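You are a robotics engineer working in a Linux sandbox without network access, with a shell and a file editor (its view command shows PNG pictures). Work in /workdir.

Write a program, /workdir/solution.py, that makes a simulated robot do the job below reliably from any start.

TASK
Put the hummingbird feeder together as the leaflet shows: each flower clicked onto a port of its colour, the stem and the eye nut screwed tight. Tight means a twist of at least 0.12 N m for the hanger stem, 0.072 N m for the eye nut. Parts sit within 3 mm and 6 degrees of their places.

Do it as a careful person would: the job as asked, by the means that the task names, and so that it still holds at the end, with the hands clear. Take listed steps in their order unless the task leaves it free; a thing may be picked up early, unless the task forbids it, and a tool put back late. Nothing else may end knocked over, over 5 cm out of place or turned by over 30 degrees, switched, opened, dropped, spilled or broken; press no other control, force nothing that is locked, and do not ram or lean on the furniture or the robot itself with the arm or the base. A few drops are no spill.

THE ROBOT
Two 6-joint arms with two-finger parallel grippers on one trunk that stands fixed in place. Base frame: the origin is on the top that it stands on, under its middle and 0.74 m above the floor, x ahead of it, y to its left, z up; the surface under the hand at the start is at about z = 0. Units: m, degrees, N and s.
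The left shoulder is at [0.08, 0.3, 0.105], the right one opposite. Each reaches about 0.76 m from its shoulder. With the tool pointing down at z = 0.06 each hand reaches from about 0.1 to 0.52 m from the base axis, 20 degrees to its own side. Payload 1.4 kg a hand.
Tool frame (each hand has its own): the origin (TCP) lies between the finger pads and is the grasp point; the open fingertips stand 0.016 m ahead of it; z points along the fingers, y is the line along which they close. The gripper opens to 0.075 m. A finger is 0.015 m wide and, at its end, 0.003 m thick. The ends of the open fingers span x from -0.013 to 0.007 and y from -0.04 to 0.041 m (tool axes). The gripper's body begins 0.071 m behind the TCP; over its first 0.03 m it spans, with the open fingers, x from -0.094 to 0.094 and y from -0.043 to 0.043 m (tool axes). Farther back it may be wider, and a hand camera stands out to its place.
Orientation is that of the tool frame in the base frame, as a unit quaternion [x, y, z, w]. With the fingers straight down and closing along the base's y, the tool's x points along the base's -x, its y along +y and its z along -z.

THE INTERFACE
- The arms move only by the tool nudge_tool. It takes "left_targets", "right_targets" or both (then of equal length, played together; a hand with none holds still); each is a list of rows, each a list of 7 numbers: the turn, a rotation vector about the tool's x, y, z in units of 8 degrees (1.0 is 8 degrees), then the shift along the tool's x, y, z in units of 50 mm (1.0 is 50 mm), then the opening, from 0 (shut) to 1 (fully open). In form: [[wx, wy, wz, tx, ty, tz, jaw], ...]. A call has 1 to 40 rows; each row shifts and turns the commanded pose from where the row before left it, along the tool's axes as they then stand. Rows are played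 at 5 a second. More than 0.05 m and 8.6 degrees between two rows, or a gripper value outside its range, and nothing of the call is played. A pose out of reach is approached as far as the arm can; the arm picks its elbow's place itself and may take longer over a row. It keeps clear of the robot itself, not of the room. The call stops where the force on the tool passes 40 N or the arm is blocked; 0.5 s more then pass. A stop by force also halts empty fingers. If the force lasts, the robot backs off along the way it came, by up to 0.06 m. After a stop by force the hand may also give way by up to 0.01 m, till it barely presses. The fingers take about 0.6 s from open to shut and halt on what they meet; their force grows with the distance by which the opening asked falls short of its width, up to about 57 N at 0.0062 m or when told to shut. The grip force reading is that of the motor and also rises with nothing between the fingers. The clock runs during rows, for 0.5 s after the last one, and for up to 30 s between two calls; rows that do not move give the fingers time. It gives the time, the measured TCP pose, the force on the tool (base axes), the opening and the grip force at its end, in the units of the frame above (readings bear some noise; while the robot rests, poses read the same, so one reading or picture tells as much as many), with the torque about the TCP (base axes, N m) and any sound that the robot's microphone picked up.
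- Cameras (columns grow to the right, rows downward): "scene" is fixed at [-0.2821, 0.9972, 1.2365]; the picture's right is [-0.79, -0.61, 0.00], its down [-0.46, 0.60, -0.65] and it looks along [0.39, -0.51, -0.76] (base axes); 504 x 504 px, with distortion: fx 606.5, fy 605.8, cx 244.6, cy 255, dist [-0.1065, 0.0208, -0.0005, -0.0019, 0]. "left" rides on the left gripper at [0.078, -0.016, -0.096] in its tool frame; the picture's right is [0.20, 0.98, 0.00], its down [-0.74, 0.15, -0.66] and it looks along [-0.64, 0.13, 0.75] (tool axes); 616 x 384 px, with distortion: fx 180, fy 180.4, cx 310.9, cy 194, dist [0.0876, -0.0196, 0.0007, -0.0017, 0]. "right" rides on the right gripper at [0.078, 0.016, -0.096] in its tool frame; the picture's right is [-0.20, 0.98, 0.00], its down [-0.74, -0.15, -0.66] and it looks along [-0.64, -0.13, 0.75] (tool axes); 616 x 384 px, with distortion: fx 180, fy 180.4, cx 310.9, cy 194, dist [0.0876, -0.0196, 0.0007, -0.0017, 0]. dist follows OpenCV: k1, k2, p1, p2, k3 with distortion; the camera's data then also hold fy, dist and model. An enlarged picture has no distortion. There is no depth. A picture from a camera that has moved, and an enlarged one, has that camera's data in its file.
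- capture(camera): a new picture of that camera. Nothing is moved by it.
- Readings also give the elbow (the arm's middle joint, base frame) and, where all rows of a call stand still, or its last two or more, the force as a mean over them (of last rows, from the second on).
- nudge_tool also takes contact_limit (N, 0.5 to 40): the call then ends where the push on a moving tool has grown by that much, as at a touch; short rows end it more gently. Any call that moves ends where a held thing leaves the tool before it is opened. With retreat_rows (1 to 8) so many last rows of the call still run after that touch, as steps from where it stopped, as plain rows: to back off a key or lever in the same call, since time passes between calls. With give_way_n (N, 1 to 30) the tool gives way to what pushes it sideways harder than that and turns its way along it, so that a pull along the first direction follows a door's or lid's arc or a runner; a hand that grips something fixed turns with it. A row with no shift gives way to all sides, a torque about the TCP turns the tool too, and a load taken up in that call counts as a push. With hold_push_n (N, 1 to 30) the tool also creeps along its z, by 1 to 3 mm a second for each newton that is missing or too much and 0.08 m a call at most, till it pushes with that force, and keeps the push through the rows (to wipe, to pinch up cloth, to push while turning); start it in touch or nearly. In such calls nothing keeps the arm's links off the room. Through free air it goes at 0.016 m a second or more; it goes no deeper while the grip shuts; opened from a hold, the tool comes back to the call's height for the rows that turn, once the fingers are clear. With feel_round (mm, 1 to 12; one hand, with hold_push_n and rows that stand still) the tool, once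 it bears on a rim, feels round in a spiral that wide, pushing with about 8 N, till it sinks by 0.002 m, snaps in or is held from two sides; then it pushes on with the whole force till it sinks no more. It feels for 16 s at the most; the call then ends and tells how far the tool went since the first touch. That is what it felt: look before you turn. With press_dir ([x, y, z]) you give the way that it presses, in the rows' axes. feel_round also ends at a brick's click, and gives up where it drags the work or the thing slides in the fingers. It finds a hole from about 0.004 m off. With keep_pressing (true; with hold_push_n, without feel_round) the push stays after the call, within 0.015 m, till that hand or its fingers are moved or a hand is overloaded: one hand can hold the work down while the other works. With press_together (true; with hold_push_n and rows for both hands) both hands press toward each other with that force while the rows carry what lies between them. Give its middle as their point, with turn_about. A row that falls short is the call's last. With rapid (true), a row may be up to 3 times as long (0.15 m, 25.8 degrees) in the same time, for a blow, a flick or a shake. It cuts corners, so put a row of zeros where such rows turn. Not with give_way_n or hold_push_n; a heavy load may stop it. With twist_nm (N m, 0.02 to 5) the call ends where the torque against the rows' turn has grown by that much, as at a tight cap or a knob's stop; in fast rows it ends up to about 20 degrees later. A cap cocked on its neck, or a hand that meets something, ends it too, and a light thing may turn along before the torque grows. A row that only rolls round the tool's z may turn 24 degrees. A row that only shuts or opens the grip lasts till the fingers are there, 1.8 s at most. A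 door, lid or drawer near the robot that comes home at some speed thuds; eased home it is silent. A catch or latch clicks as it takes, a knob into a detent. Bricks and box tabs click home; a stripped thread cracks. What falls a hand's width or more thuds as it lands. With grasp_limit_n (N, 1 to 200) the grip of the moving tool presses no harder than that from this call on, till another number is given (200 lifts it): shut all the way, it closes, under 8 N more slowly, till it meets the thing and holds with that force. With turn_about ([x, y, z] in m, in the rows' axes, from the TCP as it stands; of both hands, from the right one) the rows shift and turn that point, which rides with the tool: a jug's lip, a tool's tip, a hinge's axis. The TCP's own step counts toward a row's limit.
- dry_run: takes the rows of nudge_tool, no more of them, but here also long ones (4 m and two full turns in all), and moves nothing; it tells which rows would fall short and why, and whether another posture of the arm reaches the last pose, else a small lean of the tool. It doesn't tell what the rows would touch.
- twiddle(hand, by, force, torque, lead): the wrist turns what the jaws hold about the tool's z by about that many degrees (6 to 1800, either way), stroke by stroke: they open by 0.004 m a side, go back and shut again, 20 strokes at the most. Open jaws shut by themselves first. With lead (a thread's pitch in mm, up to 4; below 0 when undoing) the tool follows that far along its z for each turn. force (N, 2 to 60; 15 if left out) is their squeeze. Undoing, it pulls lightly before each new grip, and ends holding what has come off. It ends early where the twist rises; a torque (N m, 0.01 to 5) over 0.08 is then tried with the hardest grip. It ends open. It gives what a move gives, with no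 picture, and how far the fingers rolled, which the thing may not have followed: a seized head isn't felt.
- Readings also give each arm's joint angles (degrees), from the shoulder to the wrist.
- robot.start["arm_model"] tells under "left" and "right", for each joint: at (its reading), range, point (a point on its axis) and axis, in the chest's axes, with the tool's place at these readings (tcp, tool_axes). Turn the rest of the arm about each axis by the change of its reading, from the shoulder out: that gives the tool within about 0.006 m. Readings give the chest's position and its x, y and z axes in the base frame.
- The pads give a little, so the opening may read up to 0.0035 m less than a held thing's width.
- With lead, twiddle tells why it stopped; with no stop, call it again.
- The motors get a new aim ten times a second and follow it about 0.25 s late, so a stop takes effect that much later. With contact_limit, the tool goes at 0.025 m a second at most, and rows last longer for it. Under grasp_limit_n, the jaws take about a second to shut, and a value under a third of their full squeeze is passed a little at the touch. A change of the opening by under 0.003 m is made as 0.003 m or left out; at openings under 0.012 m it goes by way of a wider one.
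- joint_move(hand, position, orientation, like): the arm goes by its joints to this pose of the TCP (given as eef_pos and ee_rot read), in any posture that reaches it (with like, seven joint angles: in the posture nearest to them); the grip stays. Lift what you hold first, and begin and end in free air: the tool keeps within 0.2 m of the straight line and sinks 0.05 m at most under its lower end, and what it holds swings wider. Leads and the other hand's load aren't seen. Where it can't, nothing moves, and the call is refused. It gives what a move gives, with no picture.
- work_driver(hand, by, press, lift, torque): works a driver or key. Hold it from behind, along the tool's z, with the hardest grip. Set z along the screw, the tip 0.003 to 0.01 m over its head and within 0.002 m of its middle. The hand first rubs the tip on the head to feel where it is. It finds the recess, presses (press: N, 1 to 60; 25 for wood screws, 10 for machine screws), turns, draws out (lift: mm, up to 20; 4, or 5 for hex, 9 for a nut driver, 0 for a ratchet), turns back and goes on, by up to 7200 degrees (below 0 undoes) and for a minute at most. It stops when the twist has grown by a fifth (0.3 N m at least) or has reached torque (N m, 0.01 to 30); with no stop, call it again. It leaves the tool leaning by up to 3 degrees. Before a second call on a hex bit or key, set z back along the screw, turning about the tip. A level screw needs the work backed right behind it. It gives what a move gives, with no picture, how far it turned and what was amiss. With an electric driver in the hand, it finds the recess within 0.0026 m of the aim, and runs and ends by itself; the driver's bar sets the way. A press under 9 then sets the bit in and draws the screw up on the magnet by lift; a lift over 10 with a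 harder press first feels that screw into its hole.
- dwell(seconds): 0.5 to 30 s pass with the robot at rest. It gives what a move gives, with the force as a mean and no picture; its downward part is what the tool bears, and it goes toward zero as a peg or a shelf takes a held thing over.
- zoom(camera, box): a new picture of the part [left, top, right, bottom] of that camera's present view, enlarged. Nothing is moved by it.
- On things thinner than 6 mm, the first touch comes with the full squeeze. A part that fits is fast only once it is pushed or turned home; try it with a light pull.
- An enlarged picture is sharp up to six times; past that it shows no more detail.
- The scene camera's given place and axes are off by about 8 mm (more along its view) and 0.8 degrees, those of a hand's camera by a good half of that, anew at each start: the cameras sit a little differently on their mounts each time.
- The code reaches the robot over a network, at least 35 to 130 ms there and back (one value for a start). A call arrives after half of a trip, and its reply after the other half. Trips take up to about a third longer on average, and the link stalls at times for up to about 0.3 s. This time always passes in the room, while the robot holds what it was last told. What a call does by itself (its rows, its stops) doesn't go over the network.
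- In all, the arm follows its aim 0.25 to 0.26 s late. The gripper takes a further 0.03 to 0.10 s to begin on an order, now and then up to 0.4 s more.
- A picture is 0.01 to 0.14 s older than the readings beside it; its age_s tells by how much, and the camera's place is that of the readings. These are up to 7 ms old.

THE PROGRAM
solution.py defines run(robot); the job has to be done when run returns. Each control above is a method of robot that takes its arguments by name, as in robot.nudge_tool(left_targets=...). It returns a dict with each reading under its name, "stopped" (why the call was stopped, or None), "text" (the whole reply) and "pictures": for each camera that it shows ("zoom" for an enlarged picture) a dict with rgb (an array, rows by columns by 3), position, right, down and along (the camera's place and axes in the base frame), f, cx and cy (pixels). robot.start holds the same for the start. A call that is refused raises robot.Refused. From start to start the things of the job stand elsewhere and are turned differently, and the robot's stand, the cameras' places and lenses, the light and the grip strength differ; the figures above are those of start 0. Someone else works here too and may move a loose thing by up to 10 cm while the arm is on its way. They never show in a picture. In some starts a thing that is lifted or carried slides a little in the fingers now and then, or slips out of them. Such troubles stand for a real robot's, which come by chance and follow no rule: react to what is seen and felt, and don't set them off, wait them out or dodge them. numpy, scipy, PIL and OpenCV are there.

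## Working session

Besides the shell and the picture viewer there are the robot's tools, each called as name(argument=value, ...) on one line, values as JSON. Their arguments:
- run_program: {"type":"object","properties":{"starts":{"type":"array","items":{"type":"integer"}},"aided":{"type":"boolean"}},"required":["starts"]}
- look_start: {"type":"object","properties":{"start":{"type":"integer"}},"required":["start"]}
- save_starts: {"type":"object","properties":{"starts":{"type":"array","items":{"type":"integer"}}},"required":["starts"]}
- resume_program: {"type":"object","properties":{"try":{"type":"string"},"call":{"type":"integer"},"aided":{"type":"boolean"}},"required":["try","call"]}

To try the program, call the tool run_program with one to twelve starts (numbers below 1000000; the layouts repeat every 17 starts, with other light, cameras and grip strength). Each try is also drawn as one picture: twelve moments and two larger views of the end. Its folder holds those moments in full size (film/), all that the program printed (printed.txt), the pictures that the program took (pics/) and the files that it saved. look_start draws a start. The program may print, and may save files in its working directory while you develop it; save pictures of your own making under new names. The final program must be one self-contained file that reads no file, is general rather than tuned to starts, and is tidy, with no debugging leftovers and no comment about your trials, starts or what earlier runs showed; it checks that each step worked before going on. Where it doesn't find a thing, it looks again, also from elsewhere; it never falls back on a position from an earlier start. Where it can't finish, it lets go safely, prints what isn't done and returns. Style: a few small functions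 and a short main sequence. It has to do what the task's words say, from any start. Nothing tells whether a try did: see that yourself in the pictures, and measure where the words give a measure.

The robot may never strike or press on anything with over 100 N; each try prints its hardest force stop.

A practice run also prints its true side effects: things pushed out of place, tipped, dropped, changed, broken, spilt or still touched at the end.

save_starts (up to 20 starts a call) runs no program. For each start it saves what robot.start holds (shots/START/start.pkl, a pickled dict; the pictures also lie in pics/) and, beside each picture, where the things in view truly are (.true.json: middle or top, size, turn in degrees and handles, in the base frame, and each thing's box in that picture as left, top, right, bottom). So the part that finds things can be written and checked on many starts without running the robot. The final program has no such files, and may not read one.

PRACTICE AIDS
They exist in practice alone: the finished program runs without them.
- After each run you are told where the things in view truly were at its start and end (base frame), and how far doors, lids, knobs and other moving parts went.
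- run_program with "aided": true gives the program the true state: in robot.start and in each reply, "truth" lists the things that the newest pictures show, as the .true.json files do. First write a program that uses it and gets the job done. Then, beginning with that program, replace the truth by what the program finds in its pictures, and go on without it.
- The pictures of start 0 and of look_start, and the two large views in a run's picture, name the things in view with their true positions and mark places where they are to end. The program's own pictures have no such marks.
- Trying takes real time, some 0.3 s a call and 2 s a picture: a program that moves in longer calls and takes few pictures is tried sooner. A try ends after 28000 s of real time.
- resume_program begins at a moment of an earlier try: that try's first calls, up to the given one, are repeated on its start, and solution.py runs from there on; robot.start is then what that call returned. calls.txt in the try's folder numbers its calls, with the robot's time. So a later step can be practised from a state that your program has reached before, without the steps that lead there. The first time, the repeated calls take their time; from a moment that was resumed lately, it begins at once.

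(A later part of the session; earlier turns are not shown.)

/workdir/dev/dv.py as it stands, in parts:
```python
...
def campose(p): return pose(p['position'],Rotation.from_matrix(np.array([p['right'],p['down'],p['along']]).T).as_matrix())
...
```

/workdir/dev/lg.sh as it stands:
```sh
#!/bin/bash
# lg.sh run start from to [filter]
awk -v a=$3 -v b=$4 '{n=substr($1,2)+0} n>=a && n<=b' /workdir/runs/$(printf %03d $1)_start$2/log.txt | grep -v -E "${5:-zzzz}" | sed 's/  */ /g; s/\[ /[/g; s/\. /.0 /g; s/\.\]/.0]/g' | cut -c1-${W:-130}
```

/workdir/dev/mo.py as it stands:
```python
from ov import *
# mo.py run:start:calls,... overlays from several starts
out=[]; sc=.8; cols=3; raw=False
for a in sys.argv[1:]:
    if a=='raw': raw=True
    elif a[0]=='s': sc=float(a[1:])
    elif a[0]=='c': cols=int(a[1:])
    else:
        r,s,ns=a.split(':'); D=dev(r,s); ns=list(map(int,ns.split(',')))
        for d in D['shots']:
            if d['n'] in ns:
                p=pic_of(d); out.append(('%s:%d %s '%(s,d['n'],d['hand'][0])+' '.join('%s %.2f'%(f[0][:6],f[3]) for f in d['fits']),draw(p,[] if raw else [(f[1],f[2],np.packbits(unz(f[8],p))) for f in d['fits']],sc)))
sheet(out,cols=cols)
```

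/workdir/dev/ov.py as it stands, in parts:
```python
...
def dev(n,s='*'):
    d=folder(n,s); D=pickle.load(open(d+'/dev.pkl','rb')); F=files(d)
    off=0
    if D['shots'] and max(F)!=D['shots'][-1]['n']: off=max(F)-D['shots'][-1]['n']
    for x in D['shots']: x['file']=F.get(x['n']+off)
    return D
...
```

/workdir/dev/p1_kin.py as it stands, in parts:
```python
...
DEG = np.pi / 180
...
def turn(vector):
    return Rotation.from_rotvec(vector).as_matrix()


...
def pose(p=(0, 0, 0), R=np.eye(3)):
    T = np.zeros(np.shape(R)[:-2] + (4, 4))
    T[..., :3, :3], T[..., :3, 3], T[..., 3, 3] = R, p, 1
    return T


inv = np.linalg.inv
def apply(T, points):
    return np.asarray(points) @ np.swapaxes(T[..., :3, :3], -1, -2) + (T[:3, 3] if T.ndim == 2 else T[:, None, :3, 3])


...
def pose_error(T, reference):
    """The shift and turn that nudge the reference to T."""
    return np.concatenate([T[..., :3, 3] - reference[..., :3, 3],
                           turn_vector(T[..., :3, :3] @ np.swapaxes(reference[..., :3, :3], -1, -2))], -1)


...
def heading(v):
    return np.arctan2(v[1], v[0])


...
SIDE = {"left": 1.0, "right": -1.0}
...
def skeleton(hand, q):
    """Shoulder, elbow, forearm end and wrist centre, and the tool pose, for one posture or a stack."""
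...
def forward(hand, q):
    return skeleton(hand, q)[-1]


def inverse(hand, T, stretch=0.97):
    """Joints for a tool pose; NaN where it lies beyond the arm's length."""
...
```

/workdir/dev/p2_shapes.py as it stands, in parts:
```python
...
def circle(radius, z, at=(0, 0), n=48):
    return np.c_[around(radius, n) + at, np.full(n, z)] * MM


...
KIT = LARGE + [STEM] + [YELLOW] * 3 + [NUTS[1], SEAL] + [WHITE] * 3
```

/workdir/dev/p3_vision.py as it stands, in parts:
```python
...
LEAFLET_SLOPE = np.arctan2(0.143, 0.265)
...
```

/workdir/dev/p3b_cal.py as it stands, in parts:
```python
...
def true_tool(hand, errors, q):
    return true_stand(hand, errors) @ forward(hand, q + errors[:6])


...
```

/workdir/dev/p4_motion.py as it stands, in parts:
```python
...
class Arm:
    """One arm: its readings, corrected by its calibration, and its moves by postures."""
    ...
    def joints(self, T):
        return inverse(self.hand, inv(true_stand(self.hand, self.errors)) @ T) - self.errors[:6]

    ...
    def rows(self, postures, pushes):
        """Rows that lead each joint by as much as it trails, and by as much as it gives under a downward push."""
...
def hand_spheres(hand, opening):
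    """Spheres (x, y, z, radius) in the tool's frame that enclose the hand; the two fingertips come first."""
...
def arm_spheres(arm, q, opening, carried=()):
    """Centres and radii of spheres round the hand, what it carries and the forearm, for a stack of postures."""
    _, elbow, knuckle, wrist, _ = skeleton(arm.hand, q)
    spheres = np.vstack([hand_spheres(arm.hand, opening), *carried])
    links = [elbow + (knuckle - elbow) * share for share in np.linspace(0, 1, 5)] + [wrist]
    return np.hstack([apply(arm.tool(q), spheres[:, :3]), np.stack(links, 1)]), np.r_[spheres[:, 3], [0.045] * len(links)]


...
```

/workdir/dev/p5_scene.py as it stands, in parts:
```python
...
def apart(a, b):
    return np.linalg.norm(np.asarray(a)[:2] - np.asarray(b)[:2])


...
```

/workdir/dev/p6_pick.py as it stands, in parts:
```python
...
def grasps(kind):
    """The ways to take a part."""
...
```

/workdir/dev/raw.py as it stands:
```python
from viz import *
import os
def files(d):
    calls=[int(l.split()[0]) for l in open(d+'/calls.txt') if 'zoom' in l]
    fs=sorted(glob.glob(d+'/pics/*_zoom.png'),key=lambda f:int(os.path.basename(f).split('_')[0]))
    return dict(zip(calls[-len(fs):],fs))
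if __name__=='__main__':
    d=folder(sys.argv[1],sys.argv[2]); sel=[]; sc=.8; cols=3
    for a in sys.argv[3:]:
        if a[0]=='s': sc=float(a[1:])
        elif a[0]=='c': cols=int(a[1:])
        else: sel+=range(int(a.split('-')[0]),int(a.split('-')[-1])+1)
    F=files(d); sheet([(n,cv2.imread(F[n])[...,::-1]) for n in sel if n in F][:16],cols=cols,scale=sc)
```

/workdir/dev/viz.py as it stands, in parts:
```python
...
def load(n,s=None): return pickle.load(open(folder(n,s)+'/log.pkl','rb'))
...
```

```bash
cd /workdir/dev; cat p3_vision.py p3b_cal.py
```

```text
# -------------------------------------------------------------------- vision

# How far a part may be from where it is expected: shift and turn along its x, y and z.
ROUGHLY = (0.02, 0.02, 0.015, 0.06, 0.06, 0.5)
ON_TABLE = (0.02, 0.02, 0.003, 0.015, 0.015, 0.5)
IN_PLANE = (0.002, 0.002, 1e-5, 1e-4, 1e-4, 1e-4)
SHADES = {"red": lambda r, g, b: r - g, "green": lambda r, g, b: g - r, "yellow": lambda r, g, b: np.minimum(r, g) - b,
          "white": lambda r, g, b: np.minimum(r, g), "black": lambda r, g, b: -np.maximum(np.maximum(r, g), b)}


class Picture:
    """An undistorted picture with the pose of its camera, and the arm and posture it was taken from."""

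    def __init__(self, data, camera, hand=None, q=None):
        self.rgb, self.camera, self.hand, self.q = data["rgb"], camera, hand, q
        self.f, self.centre = data["f"], np.array([data["cx"], data["cy"]])
        self.size = np.array(self.rgb.shape[1::-1])
        self.dark = self.shade("black") > -65
        self.screen = np.zeros(self.dark.shape, np.uint8)  # where the hand, or what it holds, hides the view

    def shade(self, colour):
        """How much of a colour each pixel has."""
        return SHADES[colour](*np.float32(cv2.split(self.rgb)))

    def hide(self, pieces, T):
        self.screen = self.screen | silhouette(self, pieces, T)[2]

    def pixels(self, points):
        P = apply(inv(self.camera), points)
        return P[..., :2] / np.maximum(P[..., 2:], 0.01) * self.f + self.centre

    def ray(self, pixel):
        return unit(self.camera[:3, :3] @ np.r_[(pixel - self.centre) / self.f, 1])

    def inside(self, pixels, border=3):
        return ((pixels > border) & (pixels < self.size - 1 - border)).all(-1)


def sample(image, pixels, order=1):
    return map_coordinates(image, [pixels[..., 1], pixels[..., 0]], order=order, mode="nearest")


def silhouette(picture, pieces, T):
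    """The pieces' corners in space, the two ends of each side of their outlines, and the mask that they cover."""
    points = apply(T, np.vstack(pieces))
    pixels = picture.pixels(points).astype(np.float32)
    mask, sides, first = np.zeros(picture.dark.shape, np.uint8), [], 0
    for piece in pieces:
        hull = first + cv2.convexHull(pixels[first:first + len(piece)], returnPoints=False)[:, 0]
        cv2.fillConvexPoly(mask, np.int32(pixels[hull] * 16), 1, shift=4)
        sides.append([hull, np.r_[hull[1:], hull[0]]])
        first += len(piece)
    return points, np.hstack(sides), mask


def outline(picture, pieces, T, screen):
    """Points along the part of the pieces' outline that is in view, its outward normals, the points' spacing in pixels,
    and the screen with the pieces added."""
    points, (a, b), mask = silhouette(picture, pieces, T)
    side = picture.pixels(points[b]) - picture.pixels(points[a])
    length = np.linalg.norm(side, axis=1) + 1e-9
    run = np.cumsum(length)
    spacing = np.clip(run[-1] / 150, 1.5, 6)
    along = np.arange(0.5, run[-1], spacing)
    k = np.searchsorted(run, along)
    points = points[b[k]] + (points[a[k]] - points[b[k]]) * ((run[k] - along) / length[k])[:, None]
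    normals = side[k, ::-1] * (1, -1) / length[k, None]
    beside = picture.pixels(points) + 2 * normals
    keep = picture.inside(beside) & (sample(mask | screen, beside, 0) == 0)
    return points[keep], normals[keep], spacing, mask | screen


def edge_offsets(picture, colour, pixels, normals, reach):
    """How far along each normal the colour ends, and whether it clearly does; NaN where a finger is in the way."""
    steps = np.arange(-reach - 2, reach + 2.1, 0.5)
    profile = sample(picture.shade(colour), pixels[:, None] + normals[:, None] * steps[:, None])
    fall = -2 * gaussian_filter1d(profile, 2, axis=1, order=1)
    k = 2 + np.argmax((fall * np.exp(-0.5 * (steps / reach) ** 2))[:, 2:-2], axis=1)
    before, peak, after = (fall[np.arange(len(k)), k + d] for d in (-1, 0, 1))
    offsets = steps[k] + 0.25 * np.clip((before - after) / np.minimum(before - 2 * peak + after, -1e-6), -2, 2)
    if colour != "black":
        hidden = sample(picture.dark, pixels + normals * (offsets[:, None] + 3), 0) | sample(picture.dark, pixels - normals, 0)
        offsets[hidden] = np.nan
    return offsets, peak > 4


def fit(picture, shape, guess, spread, doubt=0.008):
    """Pull a shape onto its edges in the picture, from a guess that is off by up to doubt.
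    Gives the pose, its covariance and the share of the outline that lies on an edge."""
    T, axes = guess, block_diag(guess[:3, :3], guess[:3, :3], 1)
    prior = axes * np.r_[spread, 0.3] ** -2 @ axes.T
    zoom = picture.f / np.linalg.norm(apply(T, np.vstack(shape[-1][1]).mean(0)) - picture.camera[:3, 3])  # pixels per m
    for reach in np.geomspace(np.clip(doubt * zoom, 3, 40), 2.5, 6):
        samples, screen = [], picture.screen
        for colour, pieces in reversed(shape):
            points, normals, spacing, screen = outline(picture, pieces, T, screen)
            if not colour:
                continue
            offset, strong = edge_offsets(picture, colour, picture.pixels(points), normals, reach)
            P = apply(inv(picture.camera), points)
            push = np.c_[normals, -(normals * P[:, :2]).sum(1) / P[:, 2]] * picture.f / P[:, 2:] @ picture.camera[:3, :3].T
            samples.append((np.c_[push, np.cross(points - T[:3, 3], push), np.ones(len(P))], offset, strong, np.full(len(P), spacing)))
        slopes, offsets, clear, lengths = map(np.concatenate, zip(*samples))
        shown = ~np.isnan(offsets)
        J, y = slopes[shown & clear], offsets[shown & clear]
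        drift, step = np.r_[pose_error(T, guess), 0], np.zeros(7)
        for scale in np.geomspace(reach, reach / 4, 4):
            weight = 1 / (1 + ((y - J @ step) / scale) ** 2) / (scale ** 2 * max(0.5, len(y) / 150))
            information = J.T * weight @ J + prior
            step = np.linalg.solve(information, J.T * weight @ y - prior @ drift)
        T = nudged(T, step[:6])
    on_edge = lengths[shown & clear] @ (abs(y - J @ step) < min(0.6 + 0.5 * MM * zoom, 2.1))
    return T, inv(information)[:6, :6], on_edge / max(lengths @ shown, 22)


def best_turn(picture, kind, guess):
    """The turn about z and the small shift that put most of a part's colours where the picture has them."""
    shifts = np.mgrid[-2:3, -2:3, :1].reshape(3, -1).T * (3.5 if kind.period == 360 else 2) * MM
    turns = rot(2, np.arange(-kind.period / 2, kind.period / 2, min(kind.period / 12, 10)) * DEG)
    poses = guess @ pose(shifts, turns[:, None].repeat(len(shifts), 1)).reshape(-1, 4, 4)
    score = 0
    for colour, pieces in (entry for entry in kind.shape if entry[0]):
        marks = np.vstack([0.3 * p.mean(0) + 0.7 * p[::1 + sum(map(len, pieces)) // 60] for p in pieces])
        score = score + sample(picture.shade(colour), picture.pixels(apply(poses, marks)), 0).mean(1)
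    return poses[np.argmax(score)]


def match(picture, kind, guess, spread, doubt=0.008):
    """Fit a part whose turn about z is not known."""
    if 0 < kind.period < 360:
        guess = fit(picture, kind.shape[:1], guess, spread, doubt)[0]
    if kind.period:
        guess, doubt = best_turn(picture, kind, guess), 0.004
    return fit(picture, kind.shape, guess, spread, doubt)


def centre_on_dot(picture, guess, doubt):
    """Shift a flower in its own plane to where its black middle shows; its outline is easily lost in shadows."""
    poses = guess @ np.array([pose((x, y, 0)) for x, y in itertools.product(np.arange(-doubt, doubt, 0.0006), repeat=2)])
    middle, ring = (sample(picture.shade("black"), picture.pixels(apply(poses, circle(radius, 11, n=8)))) for radius in (0.8, 3.5))
    contrast = middle.min(1) - ring.max(1)
    T, covariance, score = fit(picture, YELLOW.shape[1:], poses[contrast.argmax()], IN_PLANE, 0.001)
    return T, covariance, score * (contrast.max() > 20)


def patch_votes(picture, kind, grid, cell):
    """For each cell of a grid on the table, how clearly a patch like the part stands out there from plain surroundings."""
    colour, height, inner, outer, least = kind.patch
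    points = grid + UP * height * MM
    pixels = picture.pixels(points).astype(np.float32)
    valid = picture.inside(pixels) & (unit(picture.camera[:3, 3] - points)[..., 2] > 0.4)
    robot = cv2.remap(np.uint8(picture.dark), pixels, None, cv2.INTER_NEAREST)
    if colour == "black":
        robot = cv2.morphologyEx(robot, cv2.MORPH_OPEN, np.ones((11, 11)))
    shade, valid = cv2.remap(picture.shade(colour), pixels, None, cv2.INTER_LINEAR), np.float32(valid & (robot == 0))
    n = int((outer + 20) * MM / cell)
    radius = np.hypot(*np.mgrid[-n:n + 1, -n:n + 1]) * cell / MM

    def means(zone, *images):
        share, *sums = (cv2.filter2D(valid * image, -1, np.float32(zone / zone.sum())) for image in (1, *images))
        return [np.where(share > 0.5, total / np.maximum(share, 0.1), np.nan) for total in sums]

    around_it, square = means((radius > outer + 7) & (radius < outer + 20), shade, shade ** 2)
    contrast = means((radius >= inner) & (radius <= outer), shade)[0] - around_it
    return np.nan_to_num(contrast / (abs(contrast) + least + 2 * np.sqrt(abs(square - around_it ** 2))) - 0.15)


def patches(pictures, kind, centre, reach, most):
    """The places within reach of centre where the pictures best agree on a patch like the part."""
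    outer = kind.patch[3] * MM
    cell = max(0.003, outer / 14)
    margin = int((outer + 0.02) / cell)
    x, y = (np.arange(-n, n + 1) * cell for n in np.int32(np.full(2, reach) / cell) + margin)
    grid = np.dstack(np.meshgrid(centre[0] + x, centre[1] + y, 0))
    inner = np.s_[margin:-margin, margin:-margin]
    votes, grid, found = sum(patch_votes(picture, kind, grid, cell) for picture in pictures)[inner], grid[inner], []
    while len(found) < most and votes.max() > 0:
        found.append(grid[np.unravel_index(votes.argmax(), votes.shape)])
        votes[np.linalg.norm(grid - found[-1], axis=-1) < outer + 0.015] = 0
    return found


def stands_alone(picture, kind, T):
    """Whether what was fitted has the part's hue and lies on a plain surface."""
    mask = silhouette(picture, kind.shape[0][1], T)[2]
    width = max(2, int(0.004 * picture.f / np.linalg.norm(T[:3, 3] - picture.camera[:3, 3])))
    near, far = (cv2.dilate(mask, np.ones((3, 3)), iterations=k * width) for k in (1, 3))
    band = picture.rgb[(far > near) & ~picture.dark]
    if len(band) < 10 or not mask.any():
        return False
    plain = np.ptp(band, axis=1) < 0.25 * band.max(1)
    if plain.mean() < 0.5:
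        return False
    r, g, b = np.median(picture.rgb[(mask > 0) & (~picture.dark | (kind is SEAL))], axis=0) / np.median(band[plain], axis=0)
    return {"yellow": 0.86 < g / r < 1.05 if kind is YELLOW else 0.65 < g / r < 0.89, "red": g < 0.6 * r, "green": g > 1.3 * r,
            "white": min(r, g, b) > 0.85, "black": max(r, g, b) < 0.5}[kind.patch[0]]


def detect(picture, kind, centre, reach, most, spread=ON_TABLE):
    """Pose, covariance and score of each likely part of a kind within reach of centre."""
    fits = [match(picture, kind, pose(place), spread) for place in patches([picture], kind, centre, reach, most)]
    return [(T, covariance, score) for T, covariance, score in fits
            if score > 0.55 and abs(T[2, 3]) < 3 * spread[2] and stands_alone(picture, kind, T)]


LEAFLET_SLOPE = np.arctan2(0.143, 0.265)
LEAFLET_PRINT = {"red": [(150, 58), (150, 128), (50, 120), (-52, 35), (-52, 120), (-150, 120), (-52, 232), (-150, 218), (48, 27)],
                 "green": [(150, 24), (-50, 65), (-148, 155), (-138, 52), (-165, 52)]}


def find_leaflet(pictures):
    """The pose of the middle of the leaflet's front edge, from the red and green of its drawings."""
    tries = np.mgrid[0.34:0.7:0.015, -0.5:0.7:0.012, -0.35:0.36:0.07].reshape(3, -1).T
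    for finer in (0.3, 0.1, 0):
        poses, score = pose(tries * (1, 1, 0), rot(2, tries[:, 2])), 0
        for colour, marks in LEAFLET_PRINT.items():
            points = apply(poses, np.insert(marks, 0, 0, axis=1) * MM @ rot(1, LEAFLET_SLOPE).T)
            for picture in pictures:
                pixels = picture.pixels(points)
                score = score + (np.clip(sample(picture.shade(colour), pixels, 0), 0, 50) * picture.inside(pixels)).sum(1)
        tries = tries[np.argmax(score)] + np.mgrid[-5:6, -5:6, -5:6].reshape(3, -1).T * finer * np.array([0.015, 0.012, 0.07])
    return poses[np.argmax(score)]


# --------------------------------------------------------------- calibration
# Per arm: six joint offsets, then the shift and turn of its base, then those of its camera.

USUAL_ERRORS = np.r_[np.zeros(10), -0.9 * DEG, np.zeros(7)]
ERROR_SPREAD = np.r_[np.array([0.5, 0.5, 0.8, 2.5, 1.2, 2]) * DEG, np.array([10, 3, 3]) * MM, np.array([0.2, 0.25, 0.05]) * DEG,
                     np.full(3, 5 * MM), np.full(3, 0.35 * DEG)]
FINGERTIPS = np.array([[6.1, -39, 13.7], [6.1, 39, 13.7]]) * MM


def true_stand(hand, errors):
    return nudged(pose(arm_base(hand)), errors[6:12]) @ pose(-arm_base(hand))


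def true_tool(hand, errors, q):
    return true_stand(hand, errors) @ forward(hand, q + errors[:6])


def camera_mount(hand, errors):
    right, along = unit([0.2025 * SIDE[hand], 0.9793, 0]), unit([-0.6423, 0.1324 * SIDE[hand], 0.755])
    axes = Rotation.from_matrix(np.c_[right, np.cross(along, right), along]).as_matrix()
    return nudged(pose([0.078, -0.0162 * SIDE[hand], -0.0965], axes), errors[12:])


class Sighting(NamedTuple):
    hand: str
    q: np.ndarray
    seen: np.ndarray  # the part's pose in the camera's frame
    weight: np.ndarray  # turns its errors of place and tilt into standard deviations


def sighting(picture, T, covariance):
    floor = np.diag(np.r_[[1 * MM] * 3, [0.3 * DEG] * 2] ** 2)
    return Sighting(picture.hand, picture.q, inv(picture.camera) @ T, inv(np.linalg.cholesky(covariance[:5, :5] + floor)))


def calibrate(groups, tips):
    """The arms' errors that make all sightings of each part (a group) agree on one upright pose on the table."""
    index = np.repeat(np.arange(len(groups)), [len(group) for group in groups])
    hands, q, seen, weight = map(np.array, zip(*itertools.chain(*groups)))

    def unpack(x):
        return dict(zip(SIDE, USUAL_ERRORS + ERROR_SPREAD * x.reshape(2, -1)))

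    def poses(errors):
        T = np.zeros_like(seen)
        for hand, e in errors.items():
            T[hands == hand] = true_tool(hand, e, q[hands == hand]) @ camera_mount(hand, e) @ seen[hands == hand]
        return T

    def misfit(x):
        errors = unpack(x[:36])
        T = poses(errors)
        off = np.c_[T[:, :2, 3] - x[36:].reshape(-1, 2)[index] / 100, T[:, 2, 3], -T[:, 1, 2], T[:, 0, 2]]
        off = (weight @ off[..., None])[..., 0]
        size = (off ** 2).sum(1, keepdims=True) / 10 + 1e-9
        tip_off = [(unit(apply(inv(camera_mount(hand, errors[hand])), FINGERTIPS)) - rays).ravel() / 0.001 for hand, rays in tips.items()]
        return np.hstack([(off * np.sqrt(np.log1p(size) / size)).ravel(), *tip_off, x[:36]])

    T = poses(unpack(np.zeros(36)))
    x = np.r_[np.zeros(36), np.ravel([np.median(T[index == k, :2, 3], axis=0) * 100 for k in range(len(groups))])]
    x = least_squares(misfit, x, max_nfev=40, ftol=1e-4).x
    return unpack(x[:36]), x[36:].reshape(-1, 2) / 100


def fingertip_rays(pictures):
    """The directions of the open fingers' two tips, from pictures of them before different backgrounds."""
    picture, rays = pictures[0], []
    light = np.max([-p.shade("black") for p in pictures], axis=0)
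    dark = light < np.dot(np.percentile(light, (3, 50)), (0.6, 0.4))
    _, labels, stats, _ = cv2.connectedComponentsWithStats(cv2.morphologyEx(np.uint8(dark), cv2.MORPH_OPEN, np.ones((3, 3))))
    for finger in sorted(1 + np.argsort(stats[1:, cv2.CC_STAT_AREA])[-2:], key=lambda k: stats[k, cv2.CC_STAT_LEFT]):
        end = np.argwhere(labels == finger)[:int(picture.f ** 2 / 4000), ::-1]
        rays.append(np.r_[(end.mean(0) - picture.centre) / picture.f, 1])
    return unit(rays)
```

View /workdir/runs/029_start87/film.png

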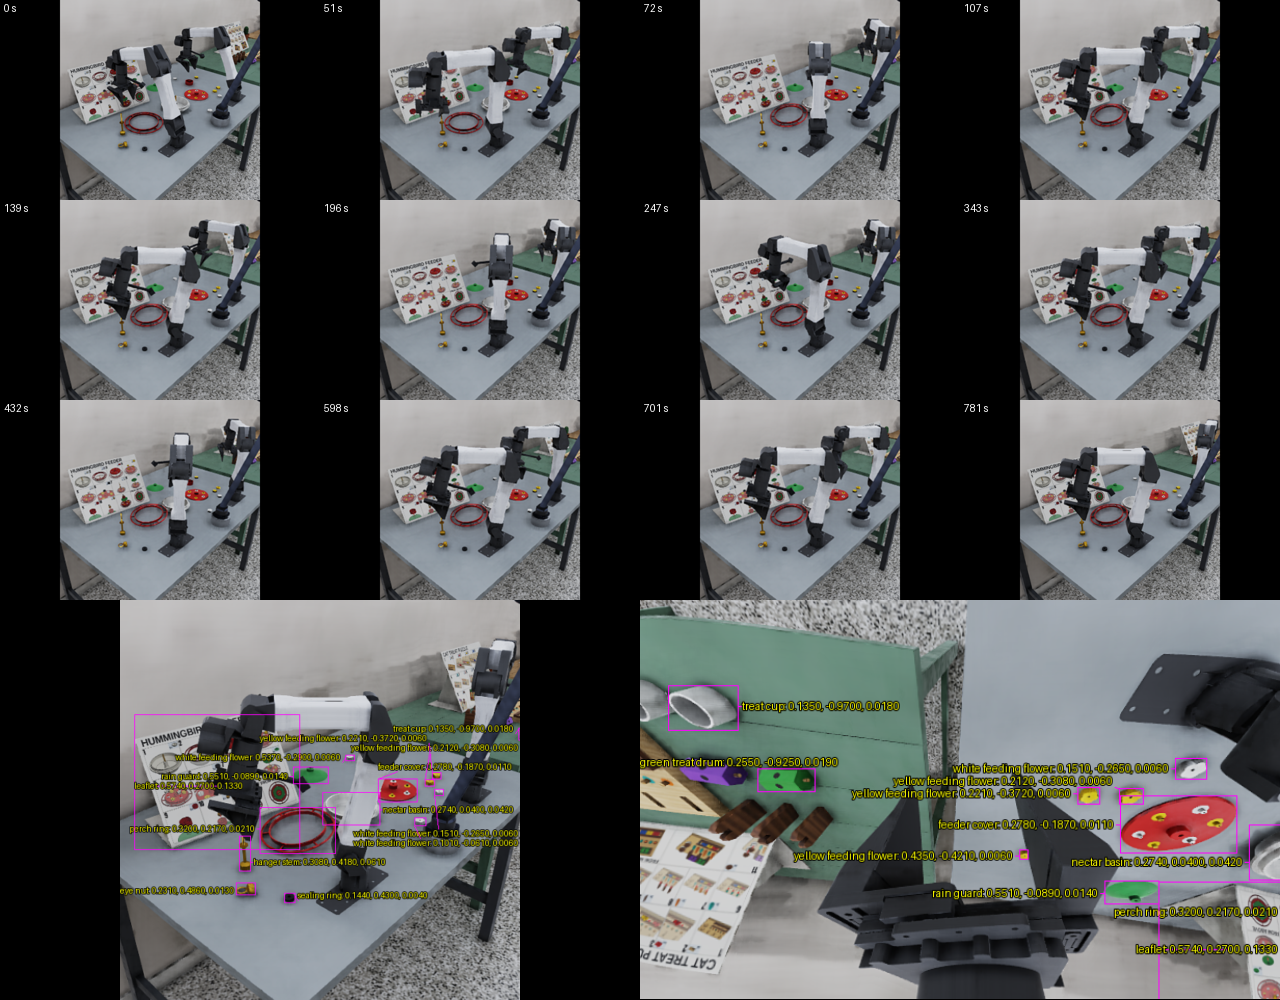

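```bash
cd /workdir/dev; cat ov.py | head -30; ls ../runs/029_start116/film; python3 - <<'E'
from ov import *
for s in (116,99):
    st=pickle.load(open(f'/workdir/runs/029_start{s}/ck_14.pkl','rb')); L=st['leaflet']; print(L[:3,3],heading(L[:,0])/DEG)
    D=dev('29',str(s))
    for l in D['log']:
        if 714<=l['n']<=728: r=l['r']; print(l['n'],r['left_eef_pos'],r['left_elbow'],r['left_contact_force'],r['left_joint angles'])
E
```

```text
from dv import *
from raw import files
import zlib
# usage: ov.py run start [call numbers | a-b] : overlays of fits
def dev(n,s='*'):
    d=folder(n,s); D=pickle.load(open(d+'/dev.pkl','rb')); F=files(d)
    off=0
    if D['shots'] and max(F)!=D['shots'][-1]['n']: off=max(F)-D['shots'][-1]['n']
    for x in D['shots']: x['file']=F.get(x['n']+off)
    return D
def unz(b,p): return np.unpackbits(np.frombuffer(zlib.decompress(b),np.uint8)).reshape(p.dark.shape)
def pic_of(d):
    p=Picture({**d,'rgb':cv2.imread(d['file'])[...,::-1].copy()},d['camera'],d['hand'],d['q']); p.n=d['n']; p.fits=d['fits']
    if p.fits: p.screen=unz(p.fits[0][8],p)
    return p
if __name__=='__main__':
    D=dev(sys.argv[1],sys.argv[2]); sel=set(); sc=.8; cols=3
    for a in sys.argv[3:]:
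        if a[0]=='s': sc=float(a[1:])
        elif a[0]=='c': cols=int(a[1:])
        else: sel|=set(range(int(a.split('-')[0]),int(a.split('-')[-1])+1))
    out=[]
    for d in D['shots']:
        if (d['n'] in sel or (not sel and d['fits'])) and len(out)<18:
            p=pic_of(d); out.append(('%d %s '%(d['n'],d['hand'][0])+' '.join('%s %.2f'%(f[0][:6],f[3]) for f in d['fits']),draw(p,[(f[1],f[2],np.packbits(unz(f[8],p))) for f in d['fits']],sc)))
    sheet(out,cols=cols)
00_0s.png
01_53s.png
02_75s.png
03_142s.png
04_198s.png
05_248s.png
06_344s.png
07_429s.png
08_588s.png
09_812s.png
10_902s.png
11_1049s.png
[ 0.45  0.49 -0.  ] -5.21391593569049
716 [0.331, 0.3039, 0.0606] [0.197, 0.3, 0.342] [-5.4, -0.2, -0.5] [0.2, 26.3, 0.0, 92.0, 78.2, 92.7, 4.2]
718 [0.3277, 0.3021, 0.0356] [0.2038, 0.302, 0.338] [0.1, -0.3, 1.5] [-0.7, 28.1, 0.0, 95.5, 73.8, 90.2, 2.1]
720 [0.3297, 0.3013, 0.024] [0.209, 0.302, 0.3349] [-0.1, 0.0, 2.7] [-0.7, 29.2, 0.0, 96.6, 71.3, 90.1, 2.4]
721 [0.3297, 0.3023, 0.0207] [0.2108, 0.3019, 0.3341] [0.5, -0.3, 3.1] [-0.7, 29.7, 0.0, 96.8, 70.9, 90.3, 2.3]
722 [0.327, 0.3014, 0.0203] [0.209, 0.302, 0.3351] [4.7, 0.1, -1.3] [-0.7, 29.3, 0.0, 97.6, 70.6, 89.9, 2.2]
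723 [0.3267, 0.3014, 0.0199] [0.209, 0.302, 0.3351] [3.5, 0.3, 0.6] [-0.7, 29.2, 0.0, 97.7, 70.5, 89.9, 2.2]
724 [0.3284, 0.3015, 0.0488] [0.1999, 0.3019, 0.34] [0.4, -0.6, -2.7] [-0.7, 27.0, 0.0, 94.0, 76.1, 89.9, 2.2]
727 [0.3135, 0.3015, 0.0424] [-0.022, 0.2869, 0.348] [3.4, 0.0, 0.6] [-9.1, -23.1, 0.0, 146.8, 21.9, 74.3, -8.3]
728 [0.3225, 0.2979, 0.0159] [-0.006, 0.29, 0.3539] [-2.0, 1.2, 5.7] [-8.4, -19.2, 0.0, 152.5, 9.9, 74.2, -6.6]
[ 0.45  0.5  -0.  ] -4.411775022507336
717 [0.3307, 0.2977, 0.0592] [0.1968, 0.2981, 0.342] [-4.4, 0.1, -0.1] [0.8, 26.4, 0.0, 92.2, 78.0, 91.9, 4.9]
719 [0.327, 0.2982, 0.0378] [0.2021, 0.3001, 0.339] [0.1, -0.7, 2.3] [0.1, 27.6, 0.0, 95.8, 73.8, 90.0, 2.0]
721 [0.3279, 0.2985, 0.0238] [0.2069, 0.3, 0.336] [1.1, 0.1, 2.9] [-0.2, 28.9, 0.0, 97.2, 71.1, 90.0, 2.9]
722 [0.3274, 0.2998, 0.0208] [0.2081, 0.3011, 0.3361] [-1.3, -0.7, 1.5] [-0.4, 29.1, 0.0, 97.6, 70.5, 90.0, 2.7]
723 [0.3274, 0.2999, 0.0207] [0.2081, 0.3011, 0.3361] [-1.0, -0.6, 3.6] [-0.5, 29.1, 0.0, 97.6, 70.5, 89.9, 2.4]
724 [0.3282, 0.3003, 0.0495] [0.2, 0.3011, 0.3401] [-0.3, -0.9, -1.9] [-0.6, 27.1, 0.0, 93.8, 76.4, 89.9, 2.5]
727 [0.3132, 0.2994, 0.0453] [-0.027, 0.2879, 0.3459] [2.8, -0.3, 0.9] [-7.7, -24.1, 0.0, 146.8, 22.2, 76.2, -6.7]
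728 [0.3229, 0.2984, 0.0168] [-0.0091, 0.29, 0.3532] [-0.5, -1.1, 3.5] [-8.1, -20.0, 0.0, 153.0, 9.2, 74.7, -7.1]
```

```bash
cd /workdir/dev; python3 - <<'E'
from ov import *
st=pickle.load(open(f'/workdir/runs/029_start116/ck_14.pkl','rb')); L=st['leaflet']; print(L[:3,3]*1e3,heading(L[:,0])/DEG)
D=dev('29','116'); e=D['errors']['left']
for l in D['log']:
    if l['n'] in (718,720,721):
        r=l['r']; q=inverse('left',pose(r['left_eef_pos'],Rotation.from_quat(r['left_ee_rot']).as_matrix()))
        T=true_tool('left',e,q); S=hand_spheres('left',.055); P=apply(T,S[:,:3]); sk=skeleton('left',q)
        x,y,z=apply(inv(L),P).T; g=np.max([z*np.sin(LEAFLET_SLOPE)-x*np.cos(LEAFLET_SLOPE),abs(y)-.215,z-.27,x-.2],axis=0)-S[:,3]
        print(l['n'],np.round(q/DEG),'gaps',np.round(g*1e3)); print([np.round(v*1e3) for v in sk[1:4]]); print(np.round(P[14:]*1e3))
E
python3 - <<'E'
import cv2,glob
import numpy as np
a=[cv2.imread(f'/workdir/runs/029_start116/film/{n}') for n in ('09_812s.png','10_902s.png')]
cv2.imwrite('/tmp/b.png',np.hstack([cv2.resize(x[60:400,0:380],None,fx=1.8,fy=1.8,interpolation=cv2.INTER_CUBIC) for x in a]))
E
python3 mo.py raw s0.8 c2 29:116:717,719
```

```text
[448.  494.8  -0. ] -5.21391593569049
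718 [  1.  28.   6. -16.   0.   2.] gaps [ 99.  93.  94.  88.  89.  82.  90.  82.  61.  53.  32.  25.  48.  42.  51.  42. 152. 185.]
[array([204., 302., 338.]), array([441., 304., 252.]), array([419., 304., 181.])]
[[407. 303. 138.]
 [421. 304. 186.]
 [323. 293. 152.]
 [279. 284. 158.]]
720 [  1.  29.   7. -19.   0.   2.] gaps [ 92.  85.  87.  81.  82.  75.  83.  75.  54.  46.  26.  18.  41.  35.  45.  36. 145. 177.]
[array([209., 302., 335.]), array([442., 304., 241.]), array([421., 304., 170.])]
[[408. 303. 127.]
 [422. 303. 175.]
 [325. 293. 140.]
 [280. 283. 147.]]
721 [  1.  30.   7. -19.   0.   2.] gaps [ 90.  84.  86.  79.  81.  73.  81.  73.  52.  44.  24.  16.  40.  33.  43.  34. 143. 176.]
[array([210., 302., 335.]), array([443., 305., 237.]), array([421., 304., 166.])]
[[409. 303. 123.]
 [422. 304. 172.]
 [325. 293. 137.]
 [281. 283. 143.]]
```

View /tmp/b.png

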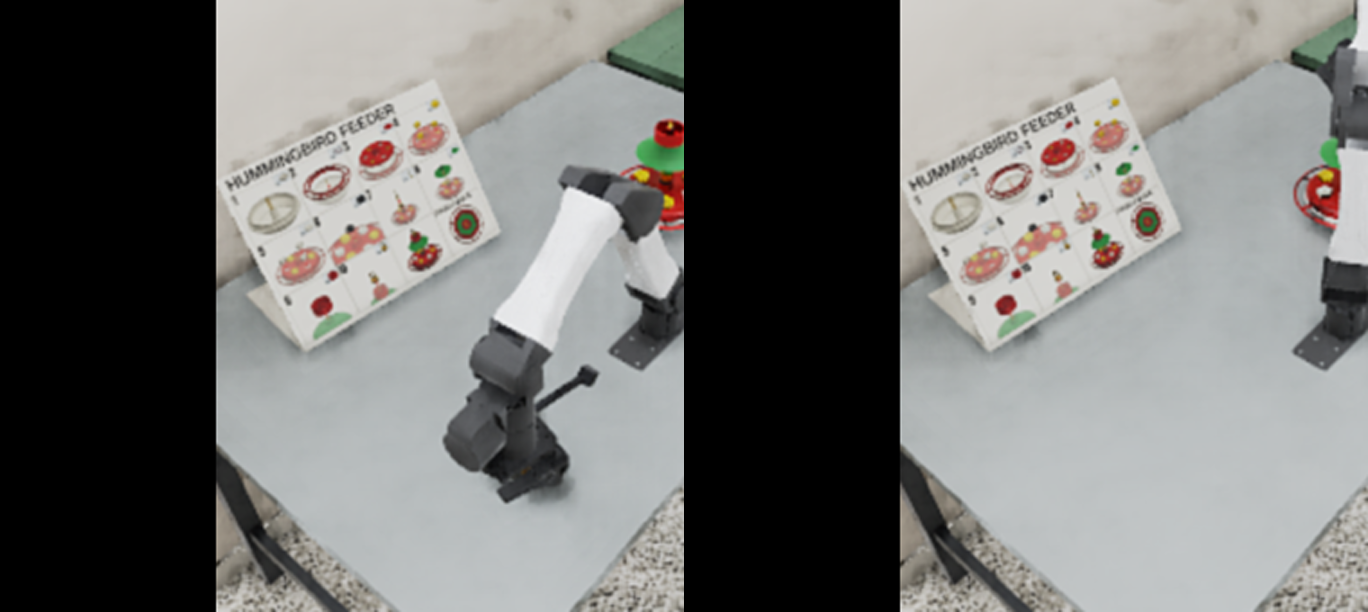

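```bash
cd /workdir/dev; ls ../shots | head -30 | tr '\n' ' '; cat > t71.py <<'E'
from dv import *
out=[]
for s in sys.argv[1:]:
    st=pickle.load(open(f'/workdir/shots/{s}/start.pkl','rb')); p=st['pictures']['scene']; C=campose(p); im=cv2.resize(np.uint8(p['rgb']),None,fx=4,fy=4,interpolation=cv2.INTER_CUBIC)
    K=np.array([[p['f'],0,p['cx']],[0,p['fy'],p['cy']],[0,0,1]]); U=[]
    for h in SIDE:
        class R: start=st
        a=Arm(R,h); P,r=arm_spheres(a,a.q[None],.075); P=apply(inv(C),P[0]); u=cv2.projectPoints(P,np.zeros(3),np.zeros(3),K,np.array(p['dist'],float))[0][:,0]
        for v,z,rr in zip((u+.5)*4,P[:,2],r): cv2.circle(im,tuple(np.int32(v)),int(rr/z*p['f']*4),(0,160,255),1,cv2.LINE_AA)
        c=(u[-3:]).mean(0)*4; out.append(cv2.getRectSubPix(im,(620,700),(float(c[0]),float(c[1]+100))))
cv2.imwrite('/tmp/b.png',np.hstack(out)[...,::-1])
E
python3 t71.py 0
```

```text
0 1 10 11 12 13 14 15 16 2 3 4 5 6 7 8 9 
```

View /tmp/b.png

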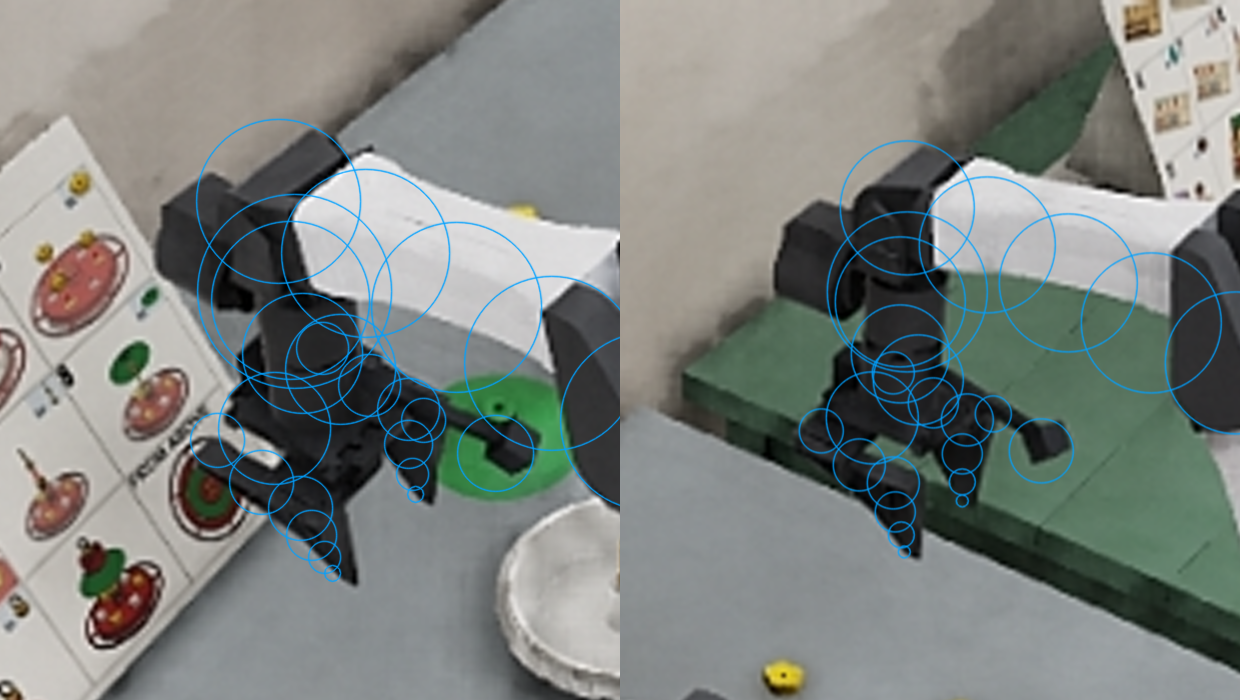

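```bash
cd /workdir/dev; f() { W=330 ./lg.sh $@ 'creep|held' | sed -E 's/out of reach, approached as far as the arm can: //; s/the arm would meet the //' | cut -c1-260; echo; }; f 29 91 345 385 | head -16; f 29 99 200 240 | head -16; f 29 99 370 430 | head -18
```

```text
[345 404s] tap [-0.4 0.1 6.8] tilt [-0.0 0.3] F [1.1, 1.8, 5.8]
[346 406s] press 9 [0.4 1.0 3.1] tilt [0.1 0.5] F [0.1, 1.1, 15.2]
[347 407s] ~ nudge_tool None heard: snap
[347 407s] press 16 [0.5 1.3 -0.8] tilt [0.3 0.3] F [0.9, -0.7, 19.1]
[348 409s] click True [-0.5 0.5 0.4] tilt [0.5 0.5] F [-3.1, -3.2, 1.7]
[351 412s] look white flower True [281.5 -20.1 52.2] tilt [-0.0 -0.0]
[351 412s] look basin True [242.7 17.8 0.6] tilt [0.3 -0.1]
[351 412s] CK 9 mount white flower real 940 cpu 31
[353 416s] travel right [-45.0 -10.0 8.0 -10.0 0.0 0.0] lean 16
[355 416s] grasp right [85.0 22.0 12.0 -38.0 1.0 -6.0] 2 l0:-2.0 r8:6.0
[357 421s] travel right [85.0 20.0 6.0 -30.0 1.0 -6.0] lean 8
[358 421s] look sealing ring True [71.1 51.1 -0.1] tilt [0.0 0.3]
[360 423s] look sealing ring True [70.7 51.5 -0.2] tilt [0.1 0.1]
[361 424s] ~ nudge_tool None right hand row 1 (row 1: robot's body; short by 0.007 m and 0.0 degrees)
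[362 425s] ~ nudge_tool None right hand row 1 (row 1: robot's body; short by 0.005 m and 0.0 degrees)
[363 426s] ~ nudge_tool None right hand row 2 (row 2: robot's body; short by 0.007 m and 0.0 degrees)
[210 212s] grasp left [-93.0 42.0 -20.0 -31.0 -14.0 -51.0] 21 r0:-2.0 r8:-4.0 r8:0.8 r16:-4.0 r0:-6.0 l16:2.0 r8:-6.0 l16:2.0 r8:-6.0 r0:-6.0 r16:-6.0 r8:-6.0 r8:-4.0 r8:-6.0 r16:-6.0 l16:-2.0 r16:-6.0 r16:-6.0 r16:-6.0 r0:-4.0 l16:6.0
[212 220s] travel left [-93.0 41.0 -28.0 -22.0 -14.0 -51.0] lean 16
[213 220s] look yellow flower True [32.2 -159.2 3.1] tilt [0.0 0.0]
[215 222s] look yellow flower True [32.7 -158.7 2.8] tilt [0.0 0.0]
[216 223s] ~ nudge_tool None left hand row 2 (row 2: robot's body; short by 0.008 m and 0.0 degrees)
[217 224s] ~ nudge_tool None left hand row 1 (row 1: robot's body; short by 0.006 m and 0.0 degrees)
[218 224s] ~ nudge_tool None left hand row 1 (row 1: robot's body; short by 0.003 m and 0.0 degrees)
[220 227s] FAILED: the yellow flower is in the way of the fingers
[222 232s] travel left [45.0 -10.0 8.0 -10.0 0.0 0.0] lean 13

[374 329s] picked white flower right [139.5 -119.9] lean 1
[376 332s] travel right [68.0 25.0 -8.0 -15.0 2.0 4.0] lean 0
[377 332s] look basin True [234.5 23.4 1.5] tilt [-0.3 0.0 ]
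[377 332s] bring right [68.0 25.0 -7.0 -16.0 1.0 3.0] lean 0 w 26.4
[380 334s] look basin True [233.2 24.8 1.8] tilt [-0.3 -0.2]
[382 336s] look basin True [233.3 24.8 1.8] tilt [-0.4 -0.2]
[384 338s] aligned [0.3 -0.1 9.9] tilt [-0.1 -0.0 ] F [0.4, -0.7, 2.0]
[385 340s] tap [0.3 -0.1 5.7] tilt [-0.2 0.0 ] F [2.9, 3.3, 7.9]
[386 342s] press 9 [0.3 0.2 3.4] tilt [-0.1 0.3] F [0.6, 0.5, 12.2]
[387 343s] ~ nudge_tool None heard: snap
[387 343s] press 16 [0.5 0.0 -1.6] tilt [-0.0 0.4] F [0.4, -0.9, 17.7]
[388 345s] click True [-0.2 -0.4 -0.2] tilt [-0.0 0.2] F [-0.3, -1.0, 3.3]
[391 347s] look white flower True [181.8 4.5 54.0 ] tilt [-0.0 -0.0]
[391 347s] look basin True [233.2 24.7 2.3] tilt [-0.3 -0.4]
[391 347s] CK 8 mount white flower real 853 cpu 38
[394 347s] grasp right [90.0 39.0 -13.0 -20.0 8.0 -51.0] 2 r0:-2.0 r8:6.0
[396 353s] travel right [90.0 38.0 -19.0 -12.0 8.0 -51.0] lean 8
[397 353s] look white flower True [-1.1 79.4 5.4] tilt [-0.0 -0.0]
```

```bash
cd /workdir/dev; cat > t72.py <<'E'
from ov import *
np.set_printoptions(precision=1,suppress=True)
def go(s,ck,hand,name,at,q0,calls):
    st=pickle.load(open(f'/workdir/runs/029_start{s}/ck_{ck}.pkl','rb')); D=dev('29',str(s))
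    a=Arm.__new__(Arm); vars(a).update(next(d for d in st['arms'] if d['hand']==hand))
    p=min((p for p in st['parts'] if p['kind']==name),key=lambda p:apart(p['pose'][:3,3],at)); K={k.name:k for k in KIT}[name]
    g=min(grasps(K),key=lambda g:np.nan_to_num(abs(a.joints(p['pose']@g)/DEG-q0).max(),nan=999)); T=p['pose']@g; print('planned',p['pose'][:3,3]*1e3)
    ways=[a.joints(pose(spot)@T) for radius in (0,3,6) for height in (40,16,-4) for spot in circle(radius,height,n=4 if radius else 1)]
    a.q=a.aim=ways[0]+np.array([-1,-1,-1,1,0,0])*.1; A=[]
    for w in ways:
        a.rows([w],0); a.q=w; A.append(a.aim)
    ref=forward(hand,ways[1])
    f=lambda q: '%s %s'%(pose_error(forward(hand,q),ref)[:3]*1e3,pose_error(forward(hand,q),ref)[3:]/DEG)
    for k in [0,1,2,*range(19,27)]: print('  dry',k,f(A[k]))
    L=D['log']
    for l0,l in zip(L,L[1:]):
        if l['n'] in calls:
            P=forward(hand,l0['aims'][hand][0]); r=l['r']; print(l['n'],'from',f(l0['aims'][hand][0]),'ends',pose_error(pose(r[hand+'_eef_pos'],Rotation.from_quat(r[hand+'_ee_rot']).as_matrix()),ref)[:3]*1e3)
            for row in l['args'][hand+'_targets']:
                P=P@pose(np.array(row[3:6])*.05,turn(np.array(row[:3])*8*DEG)); print('     ',pose_error(P,ref)[:3]*1e3,pose_error(P,ref)[3:]/DEG,round(row[6]*75))
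go(91,9,'right','sealing ring',(.07,.05),[85,22,12,-38,1,-6],(359,361))
go(99,8,'right','white flower',(0,.08),[90,39,-13,-20,8,-51],(398,399,401))
E
python3 t72.py; W=230 ./lg.sh 29 99 396 405 | sed -E 's/out of reach, approached as far as the arm can: //; s/the arm would meet the //'
```

```text
planned [73.1 49.   0. ]
  dry 0 [-1.9 -2.3 13.9] [-1.3  0.1  0.3]
  dry 1 [ -2.2  -3.1 -10.1] [-1.3  0.1  0.4]
  dry 2 [ -2.5  -3.8 -30. ] [-1.3  0.1  0.4]
  dry 19 [  6.   -3.2 -10.1] [-1.2  0.8  0.3]
  dry 20 [-0.6  6.1 -3.2] [-1.2 -0.5 -0.3]
  dry 21 [-6.4 -0.2  3. ] [ 1.  -0.7 -0.3]
  dry 22 [ 0.5 -6.3  2.8] [1.1 0.5 0.3]
  dry 23 [  5.7  -3.9 -30.1] [-1.2  0.8  0.3]
  dry 24 [ -0.9   6.  -23.4] [-1.2 -0.5 -0.3]
  dry 25 [ -6.6   0.1 -16.8] [ 1.  -0.7 -0.3]
  dry 26 [  0.3  -6.  -17. ] [1.2 0.5 0.3]
359 from [-4.1 -2.1 14. ] [-1.3  0.8 -0.2] ends [-2.   2.3 -0.9]
      [-7.6 -2.7  4.6] [-1.3  1.2 -0.2] 38
      [-10.6  -3.3  -3.8] [-1.4  1.5 -0.3] 38
      [-12.4  -3.6  -8.8] [-1.4  1.7 -0.3] 38
      [-13.2  -3.8 -10.9] [-1.4  1.8 -0.3] 38
      [-13.2  -3.8 -10.9] [-1.4  1.8 -0.3] 38
361 from [ -6.4  -0.8 -10.1] [-1.3  0.8 -0.2] ends [-2.1  2.4 -1. ]
      [ -6.8  -1.  -17.6] [-1.4  0.9 -0.3] 38
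      [ -7.2  -1.2 -25.1] [-1.4  1.  -0.3] 38
      [ -7.5  -1.3 -29.6] [-1.5  1.1 -0.3] 38
      [ -7.6  -1.4 -32.2] [-1.5  1.1 -0.3] 38
      [ -3.2  -1.7 -33.4] [-1.5  1.1 -1.1] 38
      [ -3.2  -1.7 -33.4] [-1.5  1.1 -1.1] 38
planned [ 0.2 82.7 -0. ]
  dry 0 [-1.8 -2.6 11.2] [-1.6 -0.   0.3]
  dry 1 [ -2.2  -3.4 -12.8] [-1.6 -0.   0.4]
  dry 2 [ -2.5  -4.1 -32.8] [-1.6 -0.   0.4]
  dry 19 [ 10.2  -3.2 -13.5] [-1.5 -0.5  0.3]
  dry 20 [-0.6  5.2 -6.5] [-1.4 -0.8 -0.2]
  dry 21 [-6.3  0.5  5. ] [ 1.3 -0.8 -0.2]
  dry 22 [ 4.3 -5.6  4.7] [ 1.4 -0.6  0.3]
  dry 23 [  9.8  -3.8 -33.5] [-1.5 -0.5  0.3]
  dry 24 [ -1.    5.1 -26.7] [-1.5 -0.8 -0.2]
  dry 25 [ -6.7   0.9 -14.9] [ 1.3 -0.8 -0.2]
  dry 26 [  3.9  -5.2 -15.1] [ 1.4 -0.6  0.3]
398 from [-3.2 -2.9 11.8] [-1.5  0.7  0.9] ends [-1.  -1.4  2.5]
      [ 0.2  0.5 21.5] [ 1.4  0.6 -3.9] 40
      [-0.3 -1.1 16.4] [ 1.1  0.7 -7.2] 40
      [-0.6 -2.1 13.3] [ 1.   0.7 -9.2] 40
      [-0.8 -2.6 11.5] [  0.9   0.7 -10.4] 40
      [-0.9 -2.9 10.7] [  0.9   0.7 -10.8] 40
      [-0.9 -2.9 10.7] [  0.9   0.7 -10.8] 40
399 from [-0.5 -2.5 10.9] [  0.9   0.4 -11.4] ends [-0.8 -1.5  2.4]
      [-0.6 -9.5 13.2] [ -0.8   0.3 -11.8] 40
      [ -0.5 -10.7  14.5] [ -1.    0.3 -12.2] 40
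      [ -0.5 -10.7  14.5] [ -1.    0.3 -12.2] 40
401 from [-0.6 -8.4 12. ] [ -0.6   0.3 -11.4] ends [ 0.5  4.2 -7.8]
      [ -0.1  -6.3 -11.9] [ -2.1   0.2 -11.6] 40
      [  0.5  -6.8 -19.4] [ -2.2   0.2 -11.9] 40
      [  0.9  -7.1 -23.8] [ -2.2   0.2 -12.1] 40
      [  1.1  -7.3 -26.5] [ -2.3   0.2 -12.2] 40
      [  1.2  -7.4 -27.6] [ -2.3   0.2 -12.2] 40
      [  1.2  -7.4 -27.6] [ -2.3   0.2 -12.2] 40
[396 353s] travel right [90.0 38.0 -19.0 -12.0 8.0 -51.0] lean 8
[397 353s] look white flower True [-1.1 79.4 5.4] tilt [-0.0 -0.0]
[399 356s] ~ nudge_tool None right hand row 1 (row 1: robot's body; short by 0.007 m and 2.0 degrees)
[400 356s] look white flower True [1.0 80.8 6.0 ] tilt [-0.0 -0.0]
[401 357s] ~ nudge_tool None right hand row 3 (row 3: robot's body; short by 0.005 m and 0.0 degrees)
[402 358s] ~ nudge_tool None right hand row 2 (row 2: robot's body; short by 0.008 m and 1.0 degrees)
[403 359s] ~ nudge_tool None right hand row 1 (row 1: robot's body; short by 0.006 m and 0.0 degrees)
[405 361s] FAILED: the white flower is in the way of the fingers
```

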